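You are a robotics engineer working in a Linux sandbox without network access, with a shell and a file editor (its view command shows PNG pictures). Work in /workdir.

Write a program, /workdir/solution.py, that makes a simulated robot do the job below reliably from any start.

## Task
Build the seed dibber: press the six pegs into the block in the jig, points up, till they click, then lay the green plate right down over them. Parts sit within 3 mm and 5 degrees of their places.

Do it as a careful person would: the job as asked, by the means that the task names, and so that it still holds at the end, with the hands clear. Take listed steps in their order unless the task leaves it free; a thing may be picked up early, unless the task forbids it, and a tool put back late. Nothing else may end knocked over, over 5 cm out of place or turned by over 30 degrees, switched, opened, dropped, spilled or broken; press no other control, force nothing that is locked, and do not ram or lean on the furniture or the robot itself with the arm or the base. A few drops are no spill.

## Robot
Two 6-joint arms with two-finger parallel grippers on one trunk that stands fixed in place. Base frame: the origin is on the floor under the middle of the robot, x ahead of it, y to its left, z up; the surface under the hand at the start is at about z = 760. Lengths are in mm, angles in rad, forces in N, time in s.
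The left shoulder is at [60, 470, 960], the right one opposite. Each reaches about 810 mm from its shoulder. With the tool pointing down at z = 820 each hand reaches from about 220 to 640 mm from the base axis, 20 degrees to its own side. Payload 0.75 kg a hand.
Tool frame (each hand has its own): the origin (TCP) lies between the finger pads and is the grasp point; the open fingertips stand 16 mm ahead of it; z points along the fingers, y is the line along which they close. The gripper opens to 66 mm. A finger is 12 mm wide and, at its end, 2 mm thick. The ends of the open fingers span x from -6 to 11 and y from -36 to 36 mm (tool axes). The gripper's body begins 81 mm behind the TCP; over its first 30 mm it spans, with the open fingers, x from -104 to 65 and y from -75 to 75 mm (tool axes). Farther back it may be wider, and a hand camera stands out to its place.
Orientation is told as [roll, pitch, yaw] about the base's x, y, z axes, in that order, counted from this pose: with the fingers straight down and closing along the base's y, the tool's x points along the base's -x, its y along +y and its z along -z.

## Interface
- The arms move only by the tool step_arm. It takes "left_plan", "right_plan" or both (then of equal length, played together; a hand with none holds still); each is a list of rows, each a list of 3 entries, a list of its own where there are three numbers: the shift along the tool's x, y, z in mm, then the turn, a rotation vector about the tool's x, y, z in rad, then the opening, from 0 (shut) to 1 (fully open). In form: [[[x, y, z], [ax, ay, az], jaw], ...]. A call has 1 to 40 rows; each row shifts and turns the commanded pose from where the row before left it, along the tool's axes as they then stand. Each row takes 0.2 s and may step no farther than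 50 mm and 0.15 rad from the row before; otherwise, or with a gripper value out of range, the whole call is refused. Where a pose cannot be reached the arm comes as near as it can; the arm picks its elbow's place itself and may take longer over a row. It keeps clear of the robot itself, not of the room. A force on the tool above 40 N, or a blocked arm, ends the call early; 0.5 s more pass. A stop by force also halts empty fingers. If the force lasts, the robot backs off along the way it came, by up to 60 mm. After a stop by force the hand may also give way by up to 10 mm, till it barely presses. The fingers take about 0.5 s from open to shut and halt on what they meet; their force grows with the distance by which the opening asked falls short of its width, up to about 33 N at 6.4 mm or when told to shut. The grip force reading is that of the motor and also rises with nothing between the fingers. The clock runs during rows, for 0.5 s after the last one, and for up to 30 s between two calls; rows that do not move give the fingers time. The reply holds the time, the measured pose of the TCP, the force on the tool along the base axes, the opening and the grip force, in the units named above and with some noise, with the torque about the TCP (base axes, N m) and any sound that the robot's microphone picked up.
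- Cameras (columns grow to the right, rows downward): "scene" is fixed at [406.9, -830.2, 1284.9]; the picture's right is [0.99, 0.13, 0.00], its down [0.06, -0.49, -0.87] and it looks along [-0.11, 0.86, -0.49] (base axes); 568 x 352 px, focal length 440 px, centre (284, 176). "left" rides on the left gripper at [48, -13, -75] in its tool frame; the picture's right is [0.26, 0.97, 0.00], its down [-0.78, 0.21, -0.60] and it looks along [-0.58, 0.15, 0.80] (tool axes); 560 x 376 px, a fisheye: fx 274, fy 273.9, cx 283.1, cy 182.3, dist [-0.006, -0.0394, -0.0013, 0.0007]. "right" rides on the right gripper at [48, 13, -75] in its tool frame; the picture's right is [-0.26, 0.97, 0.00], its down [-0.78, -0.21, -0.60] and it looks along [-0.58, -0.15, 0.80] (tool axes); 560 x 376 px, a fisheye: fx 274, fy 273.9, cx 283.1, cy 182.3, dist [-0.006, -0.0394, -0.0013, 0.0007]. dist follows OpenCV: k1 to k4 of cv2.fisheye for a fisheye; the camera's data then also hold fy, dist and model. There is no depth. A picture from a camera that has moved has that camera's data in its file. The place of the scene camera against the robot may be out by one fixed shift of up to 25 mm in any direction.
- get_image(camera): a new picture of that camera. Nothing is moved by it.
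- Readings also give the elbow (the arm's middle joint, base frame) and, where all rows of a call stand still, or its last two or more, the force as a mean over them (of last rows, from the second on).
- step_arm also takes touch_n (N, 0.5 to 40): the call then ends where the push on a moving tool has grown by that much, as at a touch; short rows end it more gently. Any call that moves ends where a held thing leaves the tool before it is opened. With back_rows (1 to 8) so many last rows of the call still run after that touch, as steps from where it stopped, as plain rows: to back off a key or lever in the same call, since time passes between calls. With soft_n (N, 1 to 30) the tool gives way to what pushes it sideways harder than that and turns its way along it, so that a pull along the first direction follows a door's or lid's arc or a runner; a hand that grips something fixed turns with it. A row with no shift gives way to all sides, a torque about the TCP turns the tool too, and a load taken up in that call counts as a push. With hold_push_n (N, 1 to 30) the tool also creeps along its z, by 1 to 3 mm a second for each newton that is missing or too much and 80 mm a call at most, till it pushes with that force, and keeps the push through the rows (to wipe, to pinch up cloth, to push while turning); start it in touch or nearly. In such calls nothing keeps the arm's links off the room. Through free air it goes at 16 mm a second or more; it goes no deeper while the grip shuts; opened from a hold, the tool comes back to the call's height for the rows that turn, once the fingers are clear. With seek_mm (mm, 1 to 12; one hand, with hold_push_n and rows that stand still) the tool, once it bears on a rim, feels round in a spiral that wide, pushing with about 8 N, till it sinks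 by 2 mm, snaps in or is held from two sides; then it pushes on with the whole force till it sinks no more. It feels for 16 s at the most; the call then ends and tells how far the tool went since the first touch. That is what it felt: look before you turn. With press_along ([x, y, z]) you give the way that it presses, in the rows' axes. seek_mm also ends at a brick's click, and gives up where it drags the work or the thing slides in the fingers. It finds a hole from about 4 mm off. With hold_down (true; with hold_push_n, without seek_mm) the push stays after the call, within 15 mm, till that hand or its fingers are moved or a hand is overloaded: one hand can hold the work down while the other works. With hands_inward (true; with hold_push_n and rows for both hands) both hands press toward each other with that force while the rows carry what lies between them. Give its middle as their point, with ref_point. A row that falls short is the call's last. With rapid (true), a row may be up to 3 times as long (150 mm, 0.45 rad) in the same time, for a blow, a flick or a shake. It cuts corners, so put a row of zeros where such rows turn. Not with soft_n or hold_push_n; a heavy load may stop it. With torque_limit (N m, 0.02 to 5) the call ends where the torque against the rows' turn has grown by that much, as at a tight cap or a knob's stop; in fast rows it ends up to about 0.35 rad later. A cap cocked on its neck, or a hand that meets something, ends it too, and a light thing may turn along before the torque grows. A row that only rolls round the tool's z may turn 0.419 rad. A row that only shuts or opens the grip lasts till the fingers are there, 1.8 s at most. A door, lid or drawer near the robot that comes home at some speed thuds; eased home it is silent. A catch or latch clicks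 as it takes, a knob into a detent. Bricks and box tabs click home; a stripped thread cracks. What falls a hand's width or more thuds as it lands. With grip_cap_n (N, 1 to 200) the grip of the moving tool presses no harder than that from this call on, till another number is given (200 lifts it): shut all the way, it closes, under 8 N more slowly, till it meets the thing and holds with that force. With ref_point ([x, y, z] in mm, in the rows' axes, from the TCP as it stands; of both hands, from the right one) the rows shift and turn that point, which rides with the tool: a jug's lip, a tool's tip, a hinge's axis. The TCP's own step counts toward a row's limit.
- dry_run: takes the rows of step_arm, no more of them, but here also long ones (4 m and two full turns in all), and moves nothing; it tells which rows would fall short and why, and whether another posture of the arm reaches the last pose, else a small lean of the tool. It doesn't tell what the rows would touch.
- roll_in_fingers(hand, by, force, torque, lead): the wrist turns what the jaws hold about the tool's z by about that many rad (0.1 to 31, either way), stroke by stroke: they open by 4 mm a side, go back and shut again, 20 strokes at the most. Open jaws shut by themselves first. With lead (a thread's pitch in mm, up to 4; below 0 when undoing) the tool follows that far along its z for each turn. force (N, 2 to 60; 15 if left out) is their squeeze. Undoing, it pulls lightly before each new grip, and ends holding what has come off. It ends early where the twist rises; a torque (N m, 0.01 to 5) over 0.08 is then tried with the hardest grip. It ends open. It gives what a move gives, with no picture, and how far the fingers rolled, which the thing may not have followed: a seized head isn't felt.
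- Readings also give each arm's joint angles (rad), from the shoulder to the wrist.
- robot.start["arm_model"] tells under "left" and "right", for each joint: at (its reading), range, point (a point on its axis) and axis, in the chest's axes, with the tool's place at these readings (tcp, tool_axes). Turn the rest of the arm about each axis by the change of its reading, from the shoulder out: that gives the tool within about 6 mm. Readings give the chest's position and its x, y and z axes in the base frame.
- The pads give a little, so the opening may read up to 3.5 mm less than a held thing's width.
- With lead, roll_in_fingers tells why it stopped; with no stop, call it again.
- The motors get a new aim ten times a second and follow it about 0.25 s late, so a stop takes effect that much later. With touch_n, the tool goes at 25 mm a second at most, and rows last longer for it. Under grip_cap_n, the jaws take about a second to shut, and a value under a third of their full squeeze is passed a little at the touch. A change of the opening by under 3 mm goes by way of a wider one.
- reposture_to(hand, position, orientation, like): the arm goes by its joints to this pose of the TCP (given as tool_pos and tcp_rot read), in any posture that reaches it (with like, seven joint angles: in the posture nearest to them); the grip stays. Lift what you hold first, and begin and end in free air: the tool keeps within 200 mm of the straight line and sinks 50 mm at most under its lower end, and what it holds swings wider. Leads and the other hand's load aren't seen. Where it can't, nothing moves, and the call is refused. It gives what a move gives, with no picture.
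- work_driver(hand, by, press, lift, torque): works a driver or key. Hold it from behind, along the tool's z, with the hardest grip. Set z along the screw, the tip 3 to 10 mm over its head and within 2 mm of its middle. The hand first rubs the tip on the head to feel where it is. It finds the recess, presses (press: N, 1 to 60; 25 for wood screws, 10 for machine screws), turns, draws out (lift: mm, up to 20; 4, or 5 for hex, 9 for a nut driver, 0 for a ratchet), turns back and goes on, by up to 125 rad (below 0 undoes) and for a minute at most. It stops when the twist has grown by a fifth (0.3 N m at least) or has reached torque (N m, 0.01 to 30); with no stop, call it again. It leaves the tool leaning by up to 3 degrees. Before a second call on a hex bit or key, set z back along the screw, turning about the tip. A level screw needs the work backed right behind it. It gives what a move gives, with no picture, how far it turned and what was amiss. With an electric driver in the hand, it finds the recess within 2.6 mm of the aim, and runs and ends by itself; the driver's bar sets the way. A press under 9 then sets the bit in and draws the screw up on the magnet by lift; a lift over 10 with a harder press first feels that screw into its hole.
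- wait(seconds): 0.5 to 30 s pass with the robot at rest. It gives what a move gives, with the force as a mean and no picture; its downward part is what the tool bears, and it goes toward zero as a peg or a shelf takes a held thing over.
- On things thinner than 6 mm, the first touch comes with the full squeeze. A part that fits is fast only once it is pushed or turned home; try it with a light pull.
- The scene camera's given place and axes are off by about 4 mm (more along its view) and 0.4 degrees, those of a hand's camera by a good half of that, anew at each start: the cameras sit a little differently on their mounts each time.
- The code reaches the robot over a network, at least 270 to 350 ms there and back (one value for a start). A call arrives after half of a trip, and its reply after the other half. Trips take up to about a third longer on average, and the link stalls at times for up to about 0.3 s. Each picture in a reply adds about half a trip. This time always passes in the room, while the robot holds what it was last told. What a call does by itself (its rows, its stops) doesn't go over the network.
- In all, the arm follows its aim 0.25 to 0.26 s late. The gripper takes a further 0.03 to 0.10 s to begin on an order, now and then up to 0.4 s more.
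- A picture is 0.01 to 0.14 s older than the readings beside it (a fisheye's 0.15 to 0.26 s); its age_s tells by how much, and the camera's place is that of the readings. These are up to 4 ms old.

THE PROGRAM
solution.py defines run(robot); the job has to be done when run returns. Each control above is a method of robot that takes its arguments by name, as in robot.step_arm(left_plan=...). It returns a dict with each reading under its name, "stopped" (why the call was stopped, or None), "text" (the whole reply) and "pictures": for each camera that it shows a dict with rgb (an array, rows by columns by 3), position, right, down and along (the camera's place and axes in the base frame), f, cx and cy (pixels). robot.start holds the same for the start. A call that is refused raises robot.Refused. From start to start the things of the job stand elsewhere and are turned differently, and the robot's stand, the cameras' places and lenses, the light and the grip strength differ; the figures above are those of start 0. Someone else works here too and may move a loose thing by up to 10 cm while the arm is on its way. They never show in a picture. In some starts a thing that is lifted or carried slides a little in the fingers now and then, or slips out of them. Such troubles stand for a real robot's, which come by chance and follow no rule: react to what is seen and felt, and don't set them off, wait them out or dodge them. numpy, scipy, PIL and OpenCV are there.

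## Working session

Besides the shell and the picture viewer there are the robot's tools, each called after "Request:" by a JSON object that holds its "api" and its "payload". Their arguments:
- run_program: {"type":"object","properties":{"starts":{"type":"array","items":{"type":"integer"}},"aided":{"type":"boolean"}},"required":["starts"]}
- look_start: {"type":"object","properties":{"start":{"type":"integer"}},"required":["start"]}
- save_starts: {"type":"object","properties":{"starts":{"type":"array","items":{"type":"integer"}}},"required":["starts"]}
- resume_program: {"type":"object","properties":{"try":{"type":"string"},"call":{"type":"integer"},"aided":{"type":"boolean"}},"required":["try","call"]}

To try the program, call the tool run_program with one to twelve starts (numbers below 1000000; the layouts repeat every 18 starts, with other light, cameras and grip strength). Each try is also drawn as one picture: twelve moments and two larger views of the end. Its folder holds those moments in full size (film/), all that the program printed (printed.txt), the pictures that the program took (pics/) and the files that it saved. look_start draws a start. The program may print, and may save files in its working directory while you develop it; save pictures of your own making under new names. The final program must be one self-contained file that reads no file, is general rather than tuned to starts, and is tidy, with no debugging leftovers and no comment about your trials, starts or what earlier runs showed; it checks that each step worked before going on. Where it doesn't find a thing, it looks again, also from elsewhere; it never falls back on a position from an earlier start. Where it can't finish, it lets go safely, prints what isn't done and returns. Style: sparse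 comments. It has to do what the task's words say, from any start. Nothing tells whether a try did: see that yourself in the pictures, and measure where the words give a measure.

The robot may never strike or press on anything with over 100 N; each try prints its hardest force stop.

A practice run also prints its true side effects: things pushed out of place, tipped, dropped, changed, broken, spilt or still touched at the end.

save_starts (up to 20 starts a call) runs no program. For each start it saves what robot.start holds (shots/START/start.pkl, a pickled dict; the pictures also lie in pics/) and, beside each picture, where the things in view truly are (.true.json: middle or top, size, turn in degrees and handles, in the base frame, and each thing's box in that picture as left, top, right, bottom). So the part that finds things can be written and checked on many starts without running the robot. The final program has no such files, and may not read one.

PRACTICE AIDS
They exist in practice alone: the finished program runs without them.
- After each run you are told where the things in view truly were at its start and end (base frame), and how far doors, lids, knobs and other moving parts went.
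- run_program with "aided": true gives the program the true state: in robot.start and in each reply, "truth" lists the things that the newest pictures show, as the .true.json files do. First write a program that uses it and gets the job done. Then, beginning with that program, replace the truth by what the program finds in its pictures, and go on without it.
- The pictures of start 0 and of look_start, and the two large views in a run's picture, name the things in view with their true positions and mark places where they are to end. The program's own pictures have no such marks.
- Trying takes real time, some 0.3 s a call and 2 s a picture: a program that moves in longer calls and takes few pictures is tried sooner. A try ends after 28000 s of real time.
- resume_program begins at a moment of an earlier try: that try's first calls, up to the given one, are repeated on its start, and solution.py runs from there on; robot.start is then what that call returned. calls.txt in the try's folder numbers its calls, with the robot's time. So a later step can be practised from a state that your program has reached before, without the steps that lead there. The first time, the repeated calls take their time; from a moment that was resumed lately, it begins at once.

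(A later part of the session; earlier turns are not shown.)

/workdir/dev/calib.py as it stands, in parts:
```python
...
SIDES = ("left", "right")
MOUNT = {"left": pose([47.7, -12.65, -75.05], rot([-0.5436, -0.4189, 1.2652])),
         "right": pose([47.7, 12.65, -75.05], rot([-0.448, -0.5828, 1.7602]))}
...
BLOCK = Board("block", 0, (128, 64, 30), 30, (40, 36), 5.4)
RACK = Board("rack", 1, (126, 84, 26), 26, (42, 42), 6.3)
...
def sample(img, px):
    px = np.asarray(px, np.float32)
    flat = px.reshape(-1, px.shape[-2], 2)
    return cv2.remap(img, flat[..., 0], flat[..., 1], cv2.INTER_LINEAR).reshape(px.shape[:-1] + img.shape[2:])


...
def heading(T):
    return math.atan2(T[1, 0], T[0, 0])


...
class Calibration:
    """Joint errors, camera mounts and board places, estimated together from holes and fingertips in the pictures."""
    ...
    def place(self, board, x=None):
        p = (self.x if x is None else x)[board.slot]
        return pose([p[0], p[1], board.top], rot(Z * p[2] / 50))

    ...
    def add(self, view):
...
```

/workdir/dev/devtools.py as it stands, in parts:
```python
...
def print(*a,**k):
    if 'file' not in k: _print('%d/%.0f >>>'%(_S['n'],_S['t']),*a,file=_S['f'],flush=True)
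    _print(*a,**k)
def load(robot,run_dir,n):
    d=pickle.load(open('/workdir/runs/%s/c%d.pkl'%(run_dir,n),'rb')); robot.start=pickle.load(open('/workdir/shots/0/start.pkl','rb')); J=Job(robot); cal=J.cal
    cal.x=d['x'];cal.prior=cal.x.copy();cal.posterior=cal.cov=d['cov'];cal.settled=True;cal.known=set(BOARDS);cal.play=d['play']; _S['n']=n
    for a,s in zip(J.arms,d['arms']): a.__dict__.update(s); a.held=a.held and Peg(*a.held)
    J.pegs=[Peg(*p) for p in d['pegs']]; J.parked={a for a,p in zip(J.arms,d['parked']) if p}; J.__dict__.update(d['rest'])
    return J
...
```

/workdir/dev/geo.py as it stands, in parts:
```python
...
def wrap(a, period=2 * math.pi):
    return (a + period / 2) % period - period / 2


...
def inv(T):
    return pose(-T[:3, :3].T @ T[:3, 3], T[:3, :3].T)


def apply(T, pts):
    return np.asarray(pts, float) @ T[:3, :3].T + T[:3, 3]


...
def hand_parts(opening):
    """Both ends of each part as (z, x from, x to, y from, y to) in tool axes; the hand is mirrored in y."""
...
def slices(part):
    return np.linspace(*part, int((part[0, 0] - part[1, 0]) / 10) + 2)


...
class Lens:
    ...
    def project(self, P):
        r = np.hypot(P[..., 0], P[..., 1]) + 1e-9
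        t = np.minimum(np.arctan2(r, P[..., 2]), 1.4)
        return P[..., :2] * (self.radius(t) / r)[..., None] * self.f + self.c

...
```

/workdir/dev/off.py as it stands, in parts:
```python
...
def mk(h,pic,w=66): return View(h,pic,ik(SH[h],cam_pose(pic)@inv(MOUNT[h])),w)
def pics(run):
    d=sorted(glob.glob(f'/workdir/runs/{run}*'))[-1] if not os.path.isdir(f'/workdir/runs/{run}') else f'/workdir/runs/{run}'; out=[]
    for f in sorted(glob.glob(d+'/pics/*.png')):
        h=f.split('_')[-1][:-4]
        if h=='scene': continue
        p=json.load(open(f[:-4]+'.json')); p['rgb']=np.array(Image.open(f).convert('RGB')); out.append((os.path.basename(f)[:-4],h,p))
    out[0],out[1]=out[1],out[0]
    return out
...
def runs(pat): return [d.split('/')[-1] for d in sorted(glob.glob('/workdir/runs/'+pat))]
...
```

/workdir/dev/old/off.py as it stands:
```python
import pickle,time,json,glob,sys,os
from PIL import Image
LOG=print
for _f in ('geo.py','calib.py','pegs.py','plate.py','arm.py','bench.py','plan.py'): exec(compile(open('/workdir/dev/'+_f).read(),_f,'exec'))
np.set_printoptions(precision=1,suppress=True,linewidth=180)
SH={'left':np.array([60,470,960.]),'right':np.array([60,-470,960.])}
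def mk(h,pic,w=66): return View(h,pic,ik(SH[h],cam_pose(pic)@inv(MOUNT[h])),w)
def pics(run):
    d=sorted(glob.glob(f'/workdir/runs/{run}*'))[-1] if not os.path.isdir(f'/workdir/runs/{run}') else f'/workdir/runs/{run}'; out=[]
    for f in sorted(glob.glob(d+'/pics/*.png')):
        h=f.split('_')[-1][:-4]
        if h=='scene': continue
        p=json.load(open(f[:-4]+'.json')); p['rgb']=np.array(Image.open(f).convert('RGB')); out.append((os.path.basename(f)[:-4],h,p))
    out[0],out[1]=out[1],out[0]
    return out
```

Request:
{"api": "save_starts", "payload": {"starts": [1000,1001,1002,1003,1004,1005,1006,1007,1008,1009,1010,1011,1012,1013,1014,1015,1016,1017,1018,1019]}}

```text
shots/1000: start.pkl, pics/000_scene.true.json, pics/000_right.true.json, pics/000_left.true.json
shots/1001: start.pkl, pics/000_scene.true.json, pics/000_right.true.json, pics/000_left.true.json
shots/1002: start.pkl, pics/000_scene.true.json, pics/000_right.true.json, pics/000_left.true.json
shots/1003: start.pkl, pics/000_scene.true.json, pics/000_right.true.json, pics/000_left.true.json
shots/1004: start.pkl, pics/000_scene.true.json, pics/000_right.true.json, pics/000_left.true.json
shots/1005: start.pkl, pics/000_scene.true.json, pics/000_right.true.json, pics/000_left.true.json
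shots/1006: start.pkl, pics/000_scene.true.json, pics/000_right.true.json, pics/000_left.true.json
shots/1007: start.pkl, pics/000_scene.true.json, pics/000_right.true.json, pics/000_left.true.json
shots/1008: start.pkl, pics/000_scene.true.json, pics/000_right.true.json, pics/000_left.true.json
shots/1009: start.pkl, pics/000_scene.true.json, pics/000_right.true.json, pics/000_left.true.json
shots/1010: start.pkl, pics/000_scene.true.json, pics/000_right.true.json, pics/000_left.true.json
shots/1011: start.pkl, pics/000_scene.true.json, pics/000_right.true.json, pics/000_left.true.json
shots/1012: start.pkl, pics/000_scene.true.json, pics/000_right.true.json, pics/000_left.true.json
shots/1013: start.pkl, pics/000_scene.true.json, pics/000_right.true.json, pics/000_left.true.json
shots/1014: start.pkl, pics/000_scene.true.json, pics/000_right.true.json, pics/000_left.true.json
shots/1015: start.pkl, pics/000_scene.true.json, pics/000_right.true.json, pics/000_left.true.json
shots/1016: start.pkl, pics/000_scene.true.json, pics/000_right.true.json, pics/000_left.true.json
shots/1017: start.pkl, pics/000_scene.true.json, pics/000_right.true.json, pics/000_left.true.json
shots/1018: start.pkl, pics/000_scene.true.json, pics/000_right.true.json, pics/000_left.true.json
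shots/1019: start.pkl, pics/000_scene.true.json, pics/000_right.true.json, pics/000_left.true.json
```

Request:
{"api": "save_starts", "payload": {"starts": [1020,1021,1022,1023,1024,1025,1026,1027,1028,1029,1030,1031,1032,1033,1034,1035,1036,1037,1038,1039]}}

```text
shots/1020: start.pkl, pics/000_scene.true.json, pics/000_right.true.json, pics/000_left.true.json
shots/1021: start.pkl, pics/000_scene.true.json, pics/000_right.true.json, pics/000_left.true.json
shots/1022: start.pkl, pics/000_scene.true.json, pics/000_right.true.json, pics/000_left.true.json
shots/1023: start.pkl, pics/000_scene.true.json, pics/000_right.true.json, pics/000_left.true.json
shots/1024: start.pkl, pics/000_scene.true.json, pics/000_right.true.json, pics/000_left.true.json
shots/1025: start.pkl, pics/000_scene.true.json, pics/000_right.true.json, pics/000_left.true.json
shots/1026: start.pkl, pics/000_scene.true.json, pics/000_right.true.json, pics/000_left.true.json
shots/1027: start.pkl, pics/000_scene.true.json, pics/000_right.true.json, pics/000_left.true.json
shots/1028: start.pkl, pics/000_scene.true.json, pics/000_right.true.json, pics/000_left.true.json
shots/1029: start.pkl, pics/000_scene.true.json, pics/000_right.true.json, pics/000_left.true.json
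shots/1030: start.pkl, pics/000_scene.true.json, pics/000_right.true.json, pics/000_left.true.json
shots/1031: start.pkl, pics/000_scene.true.json, pics/000_right.true.json, pics/000_left.true.json
shots/1032: start.pkl, pics/000_scene.true.json, pics/000_right.true.json, pics/000_left.true.json
shots/1033: start.pkl, pics/000_scene.true.json, pics/000_right.true.json, pics/000_left.true.json
shots/1034: start.pkl, pics/000_scene.true.json, pics/000_right.true.json, pics/000_left.true.json
shots/1035: start.pkl, pics/000_scene.true.json, pics/000_right.true.json, pics/000_left.true.json
shots/1036: start.pkl, pics/000_scene.true.json, pics/000_right.true.json, pics/000_left.true.json
shots/1037: start.pkl, pics/000_scene.true.json, pics/000_right.true.json, pics/000_left.true.json
shots/1038: start.pkl, pics/000_scene.true.json, pics/000_right.true.json, pics/000_left.true.json
shots/1039: start.pkl, pics/000_scene.true.json, pics/000_right.true.json, pics/000_left.true.json
```

Request:
{"api": "save_starts", "payload": {"starts": [1040,1041,1042,1043,1044,1045,1046,1047,1048,1049,1050,1051,1052,1053,1054,1055,1056,1057,1058,1059]}}

```text
shots/1040: start.pkl, pics/000_scene.true.json, pics/000_right.true.json, pics/000_left.true.json
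shots/1041: start.pkl, pics/000_scene.true.json, pics/000_right.true.json, pics/000_left.true.json
shots/1042: start.pkl, pics/000_scene.true.json, pics/000_right.true.json, pics/000_left.true.json
shots/1043: start.pkl, pics/000_scene.true.json, pics/000_right.true.json, pics/000_left.true.json
shots/1044: start.pkl, pics/000_scene.true.json, pics/000_right.true.json, pics/000_left.true.json
shots/1045: start.pkl, pics/000_scene.true.json, pics/000_right.true.json, pics/000_left.true.json
shots/1046: start.pkl, pics/000_scene.true.json, pics/000_right.true.json, pics/000_left.true.json
shots/1047: start.pkl, pics/000_scene.true.json, pics/000_right.true.json, pics/000_left.true.json
shots/1048: start.pkl, pics/000_scene.true.json, pics/000_right.true.json, pics/000_left.true.json
shots/1049: start.pkl, pics/000_scene.true.json, pics/000_right.true.json, pics/000_left.true.json
shots/1050: start.pkl, pics/000_scene.true.json, pics/000_right.true.json, pics/000_left.true.json
shots/1051: start.pkl, pics/000_scene.true.json, pics/000_right.true.json, pics/000_left.true.json
shots/1052: start.pkl, pics/000_scene.true.json, pics/000_right.true.json, pics/000_left.true.json
shots/1053: start.pkl, pics/000_scene.true.json, pics/000_right.true.json, pics/000_left.true.json
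shots/1054: start.pkl, pics/000_scene.true.json, pics/000_right.true.json, pics/000_left.true.json
shots/1055: start.pkl, pics/000_scene.true.json, pics/000_right.true.json, pics/000_left.true.json
shots/1056: start.pkl, pics/000_scene.true.json, pics/000_right.true.json, pics/000_left.true.json
shots/1057: start.pkl, pics/000_scene.true.json, pics/000_right.true.json, pics/000_left.true.json
shots/1058: start.pkl, pics/000_scene.true.json, pics/000_right.true.json, pics/000_left.true.json
shots/1059: start.pkl, pics/000_scene.true.json, pics/000_right.true.json, pics/000_left.true.json
```

```bash
cd /workdir; ls shots | tr '\n' ' '; ls shots/1000 shots/1000/pics; head -c 700 shots/1000/pics/*right*.true.json
```

```text
0 1 10 1000 1001 1002 1003 1004 1005 1006 1007 1008 1009 1010 1011 1012 1013 1014 1015 1016 1017 1018 1019 1020 1021 1022 1023 1024 1025 1026 1027 1028 1029 1030 1031 1032 1033 1034 1035 1036 1037 1038 1039 1040 1041 1042 1043 1044 1045 1046 1047 1048 1049 1050 1051 1052 1053 1054 1055 1056 1057 1058 1059 11 12 13 14 15 16 17 2 3 4 5 6 7 8 9 shots/1000:
pics
start.pkl

shots/1000/pics:
000_left.json
000_left.png
000_left.true.json
000_right.json
000_right.png
000_right.true.json
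000_scene.json
000_scene.png
000_scene.true.json
{"time_s": 0.0, "things": [{"name": "depth plate", "centre": [306.0, -295.0, 783.0], "size": [120.0, 59.0, 10.0], "yaw": -112.0, "tilt": 0, "foot_top_z": [778.0, 788.0], "box": [81, -15, 205, 78]}, {"name": "dibber peg", "centre": [333.0, 155.0, 786.0], "size": [15.0, 15.0, 52.0], "yaw": 88.0, "tilt": 0, "foot_top_z": [760.0, 812.0], "box": [495, -7, 533, 32]}, {"name": "dibber peg", "centre": [365.0, 153.0, 786.0], "size": [15.0, 15.0, 52.0], "yaw": 115.0, "tilt": 0, "foot_top_z": [760.0, 812.0], "box": [502, 18, 533, 49]}, {"name": "dibber peg", "centre": [460.0, 134.0, 786.0], "size": [15.0, 15.0, 52.0], "yaw": 89.0, "tilt": 0, "foot_top_z": [760.0, 812.0], "box": [497, 85, 522, 106]}, {"
```

```bash
cd /workdir/dev; export OMP_NUM_THREADS=1; cat > t26.py <<'E'
exec(open('off.py').read())
LOG=lambda *a:0
for s in range(int(sys.argv[1]),int(sys.argv[2])):
    st=pickle.load(open(f'/workdir/shots/{s}/start.pkl','rb')); tr={}; tilts=[]
    for c in ('left','right','scene'):
        for t in json.load(open(f'/workdir/shots/{s}/pics/000_{c}.true.json'))['things']: tr[t['name']]=t
    chest=np.round(st['chest position']); cal=Calibration({h: chest+st['arm_model'][h]['point'][1] for h in SIDES}); o=''
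    for h in ('right','left'):
        v=mk(h,st['pictures'][h]); cal.add(v); o+=' | %s%d%d f%2d'%(h[0],sum(m[0] is BLOCK for m in v.marks),sum(m[0] is RACK for m in v.marks),len(v.finger_marks[0]) if v.finger_marks else 0)
        for b,n in ((BLOCK,'dibber block'),(RACK,'peg rack')):
            o+=' (%4.0f %4.0f %3.0f)'%(*(cal.place(b)[:2,3]-tr[n]['centre'][:2]),wrap(np.degrees(heading(cal.place(b)))-tr[n]['yaw'],180)) if b in cal.known else ' '*16
        o+=' m%3d'%np.median(v.img[20:150,150:400])
    print(s,o,chest,flush=True)
E
python3 t26.py 1000 1030 > /tmp/a.txt & python3 t26.py 1030 1060 > /tmp/b.txt; wait; cat /tmp/a.txt /tmp/b.txt
```

```text
1000  | r65 f28 (   2   -0  -1) (   6    0  89) m184 | l06 f39 (   1    1  -2) (   7    2  88) m189 [  0.   0. 960.]
1001  | r60 f33 (  -1    3   0)                 m184 | l44 f35 (   4   -4  -1) (   7   -3  89) m175 [  0.   0. 960.]
1002  | r63 f34 (  -9    7   3) ( -18    5 -87) m169 | l04 f33 (  -1    4   1) (  -5    3 -88) m165 [ -0.  -0. 960.]
1003  | r53 f39 (  -6    5   3) ( -17    2 -87) m187 | l05 f38 (  -1   -0   1) (  -4   -2 -89) m199 [  0.   0. 960.]
1004  | r65 f38 (   7   -1   1) (   6   -1 -90) m126 | l44 f39 (   3    1   2) (  -1   -0 -89) m171 [  0.   0. 960.]
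1005  | r00 f32                                 m214 | l00 f35                                 m158 [  0.  -0. 960.]
1006  | r50 f27 (   6  -15  -3)                 m208 | l04 f37 (   6  -15  -3) (  -3   -3  88) m188 [ -0.  -0. 960.]
1007  | r54 f37 (  -5    0  -1) (  -3    1  90) m195 | l34 f40 (  -4    1  -2) (  -0    2  89) m182 [ -0.   0. 960.]
1008  | r30 f34 (   1  -14  -3)                 m137 | l04 f30 (   1  -14  -3) (  -3    8 -87) m197 [  0.   0. 960.]
1009  | r30 f25 (  -7   11   1)                 m216 | l05 f30 (  -7   11   1) (  -3   -3  89) m189 [  0.   0. 960.]
1010  | r60 f36 (  -3    3   2)                 m169 | l04 f37 (  -3    3   2) (  -5    1  89) m220 [ -0.   0. 960.]
1011  | r60 f38 (   0   -1   2)                 m166 | l03 f23 (   0   -1   2) (   5    1  90) m147 [  0.  -0. 960.]
1012  | r00 f37                                 m207 | l06 f36                 (  11   11 -89) m158 [  0.   0. 960.]
1013  | r65 f 0 (  10   -3  -0) (  11   -3  90) m208 | l05 f 0 (   8    2   1) (   5    2 -89) m195 [  0.  -0. 960.]
1014  | r60 f30 (  -0   -3  -1)                 m200 | l53 f38 (  -2   -2  -1) (   1   -0  89) m163 [  0.   0. 960.]
1015  | r60 f 0 (  -5    6   3)                 m181 | l54 f33 (   4   -5   1) (   2   -5 -90) m168 [  0.  -0. 960.]
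1016  | r60 f35 (  -7   -2   4)                 m208 | l04 f34 (  -7   -2   4) (   5   12 -89) m158 [  0.   0. 960.]
1017  | r60 f12 (  -7    1   5)                 m233 | l46 f20 (   5   -2   0) (   4   -2 -90) m139 [  0.  -0. 960.]
1018  | r50 f32 (   7   -2  -1)                 m181 | l66 f36 (   5    1  -2) (  11    2  88) m165 [ -0.   0. 960.]
1019  | r50 f31 (  -1    1   1)                 m208 | l44 f34 (   5   -3  -1) (   8   -3  89) m199 [ -0.  -0. 960.]
1020  | r60 f30 ( -11    1   3)                 m155 | l54 f37 (  -6    2   2) ( -12    1 -88) m162 [  0.   0. 960.]
1021  | r65 f36 (  -2   10   3) ( -12    8 -87) m156 | l03 f38 (   1    3   1) (  -3    2 -89) m176 [ -0.  -0. 960.]
1022  | r44 f31 (   8   -5   0) (   8   -5  90) m213 | l34 f38 (   3    0   2) (  -3   -1 -88) m165 [  0.  -0. 960.]
1023  | r00 f39                                 m217 | l00 f39                                 m236 [ -0.   0. 960.]
1024  | r64 f34 (  11   -7  -3) (  20   -6  87) m177 | l04 f37 (   2   -1  -0) (   2   -1  89) m223 [  0.   0. 960.]
1025  | r64 f31 (  -3   -1  -1) (  -2   -1 -90) m180 | l54 f33 (  -3   -0  -2) (   2    0  89) m181 [  0.  -0. 960.]
1026  | r40 f35 (  11  -15  -3)                 m176 | l00 f37 (  11  -15  -3)                 m184 [ -0.   0. 960.]
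1027  | r04 f31                 ( -14    9 -88) m173 | l45 f38 (  -1   -2  -0) (  -0   -1  90) m167 [ -0.  -0. 960.]
1028  | r63 f20 (   2    8   2) (  -2    6 -89) m200 | l33 f38 (   4    6   0) (   4    6  90) m199 [ -0.  -0. 960.]
1029  | r53 f26 (  -2    9   1) (  -5    8 -89) m191 | l43 f37 (   3   -1   0) (   3   -2  90) m150 [  0.  -0. 960.]
1030  | r50 f32 (   9   -6  -2)                 m189 | l06 f37 (   9   -6  -2) (  11    8 -89) m162 [  0.  -0. 960.]
1031  | r54 f27 (   9   -6  -0) (  10   -6  90) m188 | l55 f38 (   5    3   1) (   3    3 -89) m146 [ -0.   0. 960.]
1032  | r30 f27 (  -2    4  -1)                 m181 | l03 f33 (  -2    4  -1) (  -1   15 -87) m142 [ -0.   0. 960.]
1033  | r04 f21                 ( -11    6 -88) m214 | l04 f28                 (  -0    2 -90) m202 [ -0.   0. 960.]
1034  | r60 f40 ( -16   -6   4)                 m196 | l04 f35 ( -16   -6   4) (   6   15 -89) m181 [  0.   0. 960.]
1035  | r04 f30                 ( -17    9 -85) m254 | l56 f27 (   9    3   1) (   5    2 -89) m176 [  0.  -0. 960.]
1036  | r00 f25                                 m226 | l56 f38 (  -6    0  -3) (   6    2  86) m154 [ -0.   0. 960.]
1037  | r40 f14 (  -2    1   0)                 m211 | l04 f 0 (  -2    1   0) (   5    7  88) m221 [ -0.  -0. 960.]
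1038  | r40 f28 (  -3    9   3)                 m197 | l04 f35 (  -3    9   3) (  -3    7 -85) m178 [ -0.  -0. 960.]
1039  | r00 f35                                 m180 | l05 f37                 (  -4   -7  90) m153 [  0.   0. 960.]
1040  | r65 f39 (   8   -3   0) (   8   -2  90) m168 | l55 f36 (   3    1   1) (  -1   -0 -89) m166 [ -0.   0. 960.]
1041  | r00 f27                                 m191 | l00 f34                                 m223 [  0.   0. 960.]
1042  | r63 f 0 (   4   -5  -3) (  13   -4  87) m211 | l04 f29 (  -1    1  -1) (   3    1  88) m205 [ -0.   0. 960.]
1043  | r54 f32 (  -3   -2  -1) (  -1   -1  90) m169 | l64 f34 (  -5   -1  -1) (  -0    0  89) m153 [ -0.  -0. 960.]
1044  | r00 f27                                 m205 | l34 f38 (  16    4   3) (   2    5 -87) m173 [ -0.   0. 960.]
1045  | r43 f33 (  -7   12   1) ( -12   10 -88) m187 | l05 f31 (  -4    5  -0) (  -3    5 -90) m168 [ -0.  -0. 960.]
1046  | r63 f24 (  -0    4   1) (  -3    3 -89) m189 | l04 f34 (   1    5   0) (   0    5  90) m193 [  0.  -0. 960.]
1047  | r53 f33 (  -1    4   1) (  -5    3 -89) m188 | l53 f35 (   1   -2   0) (   1   -2  89) m170 [ -0.  -0. 960.]
1048  | r00 f37                                 m199 | l06 f37                 (  11    8 -89) m198 [  0.  -0. 960.]
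1049  | r64 f24 (  10   -9  -0) (  10   -8  90) m175 | l65 f35 (   7    1   0) (   5    1 -90) m133 [ -0.   0. 960.]
1050  | r30 f22 (   1    5  -1)                 m217 | l03 f34 (   1    5  -1) (  -1   10 -87) m218 [  0.   0. 960.]
1051  | r30 f28 (  -3    4   3)                 m184 | l54 f35 (   7   -1   2) (   1   -2 -89) m166 [ -0.   0. 960.]
1052  | r50 f36 (  -9    4   4)                 m203 | l34 f27 (   2   12   0) (   1   12  90) m193 [ -0.  -0. 960.]
1053  | r56 f28 (  -3   10   5) ( -20    7 -85) m215 | l56 f31 (   6    1   1) (   3    1 -89) m154 [  0.  -0. 960.]
1054  | r56 f24 (   3   -1  -1) (   7   -0  89) m202 | l60 f 0 ( -18  213  89) (   7   -1  89) m156 [  0.  -0. 960.]
1055  | r54 f18 (  -2    3   0) (  -2    3 -90) m198 | l04 f30 (  -1    2  -1) (   4    3  89) m183 [ -0.  -0. 960.]
1056  | r64 f37 ( -11    4   3) ( -21    3 -87) m212 | l04 f39 (  -3   -1   1) (  -9   -2 -88) m192 [ -0.  -0. 960.]
1057  | r60 f36 (  -7    5   3)                 m191 | l04 f39 (  -7    5   3) (  -5   -3  90) m186 [ -0.   0. 960.]
1058  | r60 f24 (   8   -8   0)                 m207 | l55 f33 (   1   -2   2) (  -3   -3 -89) m117 [ -0.  -0. 960.]
1059  | r00 f39                                 m187 | l00 f37                                 m173 [  0.  -0. 960.]
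```

```bash
cd /workdir/dev; cat > ms.py <<'E'
import sys
from PIL import Image,ImageDraw
sel=sys.argv[1].split(','); W=Image.new('RGB',(560*3,376*((len(sel)+2)//3)))
for i,s in enumerate(sel):
    m=Image.open(f'/workdir/shots/{s[:-1]}/pics/000_{"left" if s[-1]=="l" else "right"}.png').convert('RGB'); ImageDraw.Draw(m).text((3,3),s,fill=(255,0,0)); W.paste(m,(560*(i%3),376*(i//3)))
W.save('/workdir/pics/m1.png')
E
python3 ms.py 1054l,1013r,1013l,1015r,1017r,1035r,1037l,1042r,1023l
```

```text
(no output)
```

View /workdir/pics/m1.png

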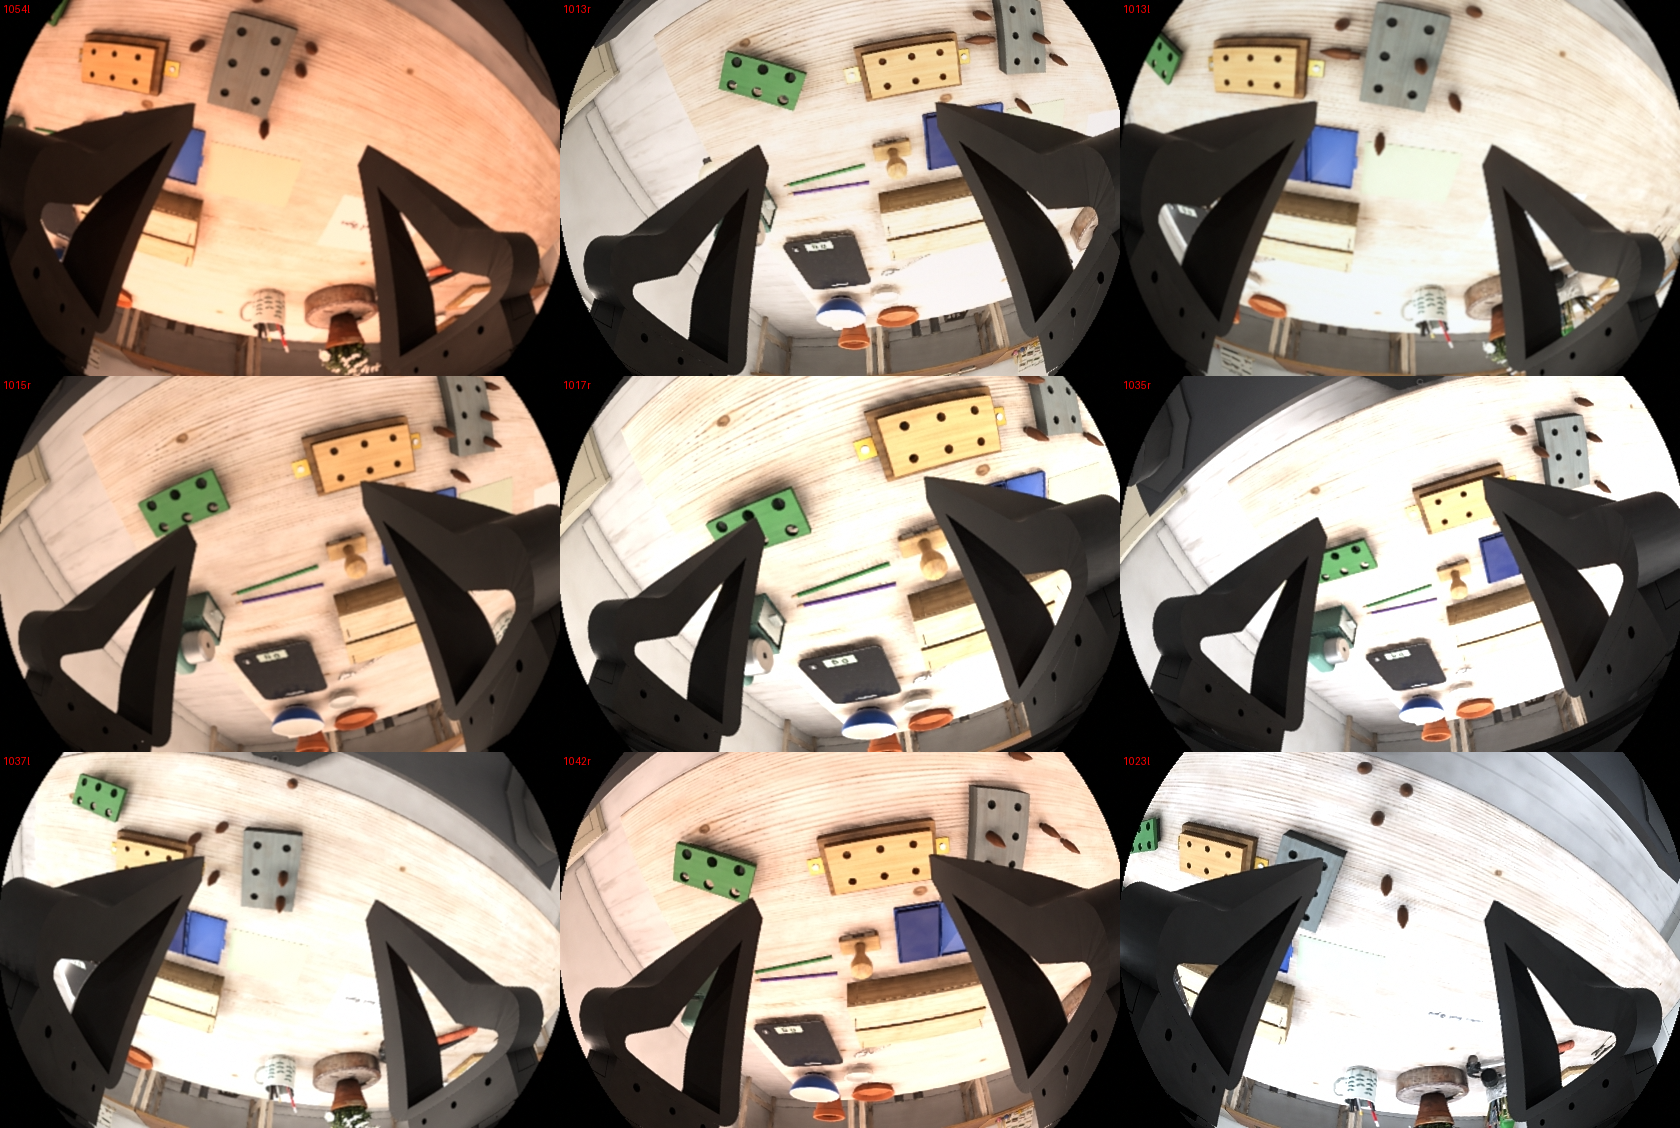

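```bash
cd /workdir/dev; export OMP_NUM_THREADS=1; cat > t27.py <<'E'
exec(open('off.py').read())
LOG=lambda *a:0
np.set_printoptions(precision=2)
rows=[];names=[]
for s in sorted(map(int,os.listdir('/workdir/shots'))):
    st=pickle.load(open(f'/workdir/shots/{s}/start.pkl','rb'))
    for h in SIDES:
        v=mk(h,st['pictures'][h]); T=json.load(open(f'/workdir/shots/{s}/pics/000_{h}.true.json'))['things']
        im=cv2.GaussianBlur(st['pictures'][h]['rgb'].astype(np.float32),(0,0),.8)
        # finger sample
        pts=np.array([(x,sg*(33+y),z) for sg in(-1,1) for z in np.linspace(8,-14,8) for x,y in [(u*(8.28+(16-z)*.2)+(1-u)*(-1.4-(16-z)*.35),(16-z)*.09) for u in (.3,.5,.7)]])
        c=sample(im,v.lens.project(apply(inv(MOUNT[h]),pts))); f=np.median(c,0)
        m=np.zeros(im.shape[:2],np.uint8)
        for sign,(a,b) in itertools.product((-1,1),itertools.pairwise(slices(hand_parts(66)[0]))):
            corners=[(x,sign*y,z) for z,*span in (a,b) for x in span[:2] for y in span[2:]]
            cv2.fillConvexPoly(m,cv2.convexHull(v.lens.project(apply(inv(MOUNT[h]),corners)).astype(np.int32)),1)
        m=cv2.erode(m&(im.max(2)<110),np.ones((7,7)))&(im[...,1]>15); f2=im[m>0].mean(0)
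        r=[f,f2]
        for n in ('dibber block','peg rack','depth plate'):
            t=[t for t in T if t['name']==n]; col=np.full(3,np.nan)
            if t:
                x0,y0,x1,y1=t[0]['box']; x,y=(x0+x1)//2,(y0+y1)//2
                if 6<y<200 and 60<x<500 and not cv2.dilate(m,np.ones((25,25)))[y,x]: col=np.median(im[y-4:y+5,x-4:x+5].reshape(-1,3),0)
            r.append(col)
        g=im[20:140,200:360].reshape(-1,3); g=g[g[:,2]>np.percentile(g[:,2],60)]; r.append(np.median(g,0))
        rows.append(r); names.append(f'{s}{h[0]}')
R=np.array(rows); pickle.dump((names,R),open('/tmp/col.pkl','wb'))
def q(a): return np.nanpercentile(a,[0,5,50,95,100])
for i,n in enumerate('tip finger block rack plate table'.split()):
    c=R[:,i]; w=c/R[:,1]
    print('%-7s'%n,'g',q(c[:,1]).round(),'r/g',q(c[:,0]/c[:,1]),'b/g',q(c[:,2]/c[:,1]))
    print('   bal ','g',q(w[:,1]),'r/g',q(w[:,0]/w[:,1]),'b/g',q(w[:,2]/w[:,1]))
for k in '1054l,1013r,1013l,1015r,1017r,1035r,1037l,1042r,1023l,0l,0r'.split(','): print(k,*R[names.index(k)].round())
E
python3 t27.py
```

```text
Traceback (most recent call last):
  File "/workdir/dev/t27.py", line 22, in <module>
    x0,y0,x1,y1=t[0]['box']; x,y=(x0+x1)//2,(y0+y1)//2
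                ~~~~^^^^^^^
KeyError: 'box'
```

```bash
cd /workdir/dev; export OMP_NUM_THREADS=1; sed -i "s/if t\['name'\]==n\]/if t['name']==n and 'box' in t]/" t27.py; python3 t27.py
```

```text
tip     g [19. 26. 35. 48. 61.] r/g [0.95 0.98 1.06 1.19 1.51] b/g [0.75 0.86 0.94 1.02 1.07]
   bal  g [0.79 0.88 1.11 1.29 1.69] r/g [0.95 0.98 1.01 1.06 1.11] b/g [0.94 0.96 0.99 1.03 1.06]
finger  g [23. 26. 33. 39. 45.] r/g [0.96 0.97 1.06 1.14 1.54] b/g [0.74 0.87 0.94 1.02 1.09]
   bal  g [1. 1. 1. 1. 1.] r/g [1. 1. 1. 1. 1.] b/g [1. 1. 1. 1. 1.]
block   g [130. 152. 183. 219. 255.] r/g [1.   1.15 1.23 1.31 1.6 ] b/g [0.55 0.65 0.69 0.75 0.8 ]
   bal  g [4.79 5.04 5.49 6.37 6.81] r/g [0.94 1.05 1.17 1.23 1.24] b/g [0.7  0.71 0.74 0.78 0.83]
rack    g [ 30.  68. 124. 154. 187.] r/g [0.87 0.9  0.96 1.13 1.53] b/g [0.59 0.87 0.97 1.03 1.09]
   bal  g [1.13 2.02 3.77 4.41 4.81] r/g [0.85 0.89 0.91 1.01 1.39] b/g [0.71 0.98 1.02 1.04 1.08]
plate   g [ 96. 112. 142. 166. 200.] r/g [0.56 0.57 0.61 0.68 0.74] b/g [0.55 0.58 0.62 0.69 0.72]
   bal  g [3.39 3.72 4.19 4.92 5.29] r/g [0.54 0.56 0.59 0.61 0.62] b/g [0.62 0.63 0.65 0.69 0.7 ]
table   g [146. 173. 205. 242. 255.] r/g [0.98 1.01 1.07 1.13 1.3 ] b/g [0.78 0.88 0.93 0.99 1.02]
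   bal  g [4.8  5.51 6.25 7.04 8.09] r/g [0.85 0.95 1.01 1.05 1.06] b/g [0.94 0.96 0.98 1.02 1.07]
1054l [60. 40. 30.] [51. 33. 24.] [255. 159.  88.] [154. 118.  94.] [nan nan nan] [255. 196. 153.]
1013r [48. 39. 34.] [43. 37. 33.] [242. 207. 150.] [148. 147. 134.] [111. 163.  99.] [245. 232. 217.]
1013l [59. 55. 49.] [46. 42. 38.] [235. 203. 143.] [138. 142. 132.] [nan nan nan] [239. 230. 214.]
1015r [51. 42. 34.] [41. 33. 28.] [250. 180. 113.] [140. 127. 112.] [104. 147.  82.] [250. 208. 179.]
1017r [49. 43. 39.] [45. 41. 37.] [254. 227. 152.] [161. 158. 148.] [nan nan nan] [255. 254. 240.]
1035r [50. 45. 42.] [41. 39. 38.] [255. 255. 191.] [182. 187. 182.] [127. 200. 126.] [255. 255. 255.]
1037l [67. 58. 51.] [50. 45. 41.] [247. 224. 163.] [160. 160. 151.] [126. 181. 116.] [254. 243. 224.]
1042r [48. 36. 31.] [49. 40. 35.] [254. 214. 145.] [158. 144. 131.] [121. 163.  99.] [254. 234. 209.]
1023l [46. 47. 49.] [36. 36. 37.] [254. 220. 164.] [nan nan nan] [nan nan nan] [252. 249. 247.]
0l [38. 35. 33.] [32. 30. 28.] [nan nan nan] [112. 115. 112.] [nan nan nan] [203. 185. 172.]
0r [27. 24. 21.] [29. 26. 25.] [nan nan nan] [nan nan nan] [nan nan nan] [200. 178. 164.]
```

```bash
cd /workdir/dev; export OMP_NUM_THREADS=1; cat > t28.py <<'E'
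exec(open('off.py').read())
np.set_printoptions(precision=2)
for run in runs(sys.argv[1]):
    o={h:[] for h in SIDES}; P=pics(run)
    for n,h,p in P[:14]+P[-2:]:
        v=mk(h,p); im=v.smooth; m=np.zeros(im.shape[:2],np.uint8)
        for sign,(a,b) in itertools.product((-1,1),itertools.pairwise(slices(hand_parts(66)[0]))):
            corners=[(x,sign*y,z) for z,*span in (a,b) for x in span[:2] for y in span[2:]]
            cv2.fillConvexPoly(m,cv2.convexHull(v.lens.project(apply(inv(MOUNT[h]),corners)).astype(np.int32)),1)
        m=cv2.erode(m&(im.max(2)<110),np.ones((7,7)))&(im[...,1]>15); f=im[m>0].mean(0)
        g=im[20:300,150:420].reshape(-1,3); g=g[g[:,2]>np.percentile(g[:,2],70)]; t=np.median(g,0)
        o[h].append([f[1],f[0]/f[1],f[2]/f[1],t[1],t[0]/t[1],t[2]/t[1]])
    for h in SIDES:
        a=np.array(o[h]); print(run,h[0],'fg',a[:,0].round().astype(int),'r',(a[:,1]*100).round().astype(int),'b',(a[:,2]*100).round().astype(int)); print(' '*13,'tg',a[:,3].round().astype(int),'r',(a[:,4]*100).round().astype(int),'b',(a[:,5]*100).round().astype(int))
E
python3 t28.py '023_*'
```

```text
023_start21 l fg [32 36 32 33 32 30 32] r [110 109 112 111 112 110 109] b [94 96 93 93 93 94 95]
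              tg [218 194 195 185 192 177 169] r [106 109 108 111 110 111 114] b [91 92 92 90 92 92 90]
023_start21 r fg [35 36 38 34 35 35 41 35 35] r [108 111 110 107 110 108 109 110 109] b [90 89 90 92 90 91 91 90 90]
              tg [230 227 222 209 222 214 198 226 206] r [108 109 110 110 108 110 112 109 110] b [90 90 90 89 90 89 88 89 87]
023_start23 l fg [31 33 34 33 27 30 29] r [114 113 112 115 116 115 114] b [91 91 95 90 90 91 91]
              tg [199 197 213 182 184 161 157] r [109 110 109 113 113 114 116] b [88 89 89 90 90 89 89]
023_start23 r fg [36 32 31 29 30 33 35 32 36] r [112 114 113 110 113 112 112 113 112] b [92 89 90 93 90 92 92 90 92]
              tg [239 199 196 202 207 209 179 221 200] r [107 111 113 111 109 112 114 110 112] b [92 90 92 90 90 90 89 90 89]
023_start24 l fg [36 38 35 36 30 34 41] r [107 105 107 105 108 106 105] b [93 93 92 95 92 93 94]
              tg [231 228 232 217 198 217 228] r [103 106 104 105 105 106 107] b [92 92 92 94 93 92 91]
023_start24 r fg [35 37 32 34 34 36 43 37 37] r [106 108 108 103 106 105 105 106 107] b [93 91 91 95 93 93 93 92 92]
              tg [248 254 207 232 226 223 218 241 230] r [102 100 107 105 105 106 107 104 105] b [94 94 94 91 92 92 90 92 91]
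023_start32 l fg [31 39 33 36 35 34 31] r [110 108 112 108 107 109 108] b [92 96 91 94 90 94 92]
              tg [250 220 214 195 190 187 142] r [102 108 108 110 110 111 112] b [89 91 93 91 91 91 93]
023_start32 r fg [28 34 29 28 30 30 33 30 27] r [101 100 103  98 103 100  95 102 102] b [97 94 93 97 94 96 91 95 94]
              tg [215 187 170 153 189 182 163 194 191] r [101 103 105 103 100 103 104 102 103] b [95 93 95 92 92 93 93 93 93]
023_start33 l fg [29 34 32 31 29 25 27 30 29] r [109 108 108 108 110 109 109 109 110] b [90 92 91 91 89 91 91 93 90]
              tg [223 200 217 217 198 197 200 223 220] r [106 109 108 107 107 109 108 106 106] b [91 91 92 92 91 91 91 89 90]
023_start33 r fg [31 29 29 29 29 27 31] r [109 110 111 111 112 110 109] b [93 93 92 92 93 93 93]
              tg [216 199 204 201 198 198 206] r [108 109 109 109 109 108 109] b [93 93 93 93 92 93 91]
023_start37 l fg [29 36 28 34 34 33 32] r [100  99 101  98 100  99  99] b [ 98 100  98 101  98 100 100]
              tg [227 216 201 204 210 202 170] r [100 101 102 103 103 103 105] b [95 97 96 96 96 96 96]
023_start37 r fg [35 37 31 39 34 36 35 32 33] r [100 101 102  97 100  99 101 101 100] b [ 99  98  97 101  99  99  98  97  96]
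              tg [255 246 201 230 242 228 195 224 243] r [100 103 104 104 102 104 104 103 103] b [100  97  98  96  96  96  97  96  95]
```

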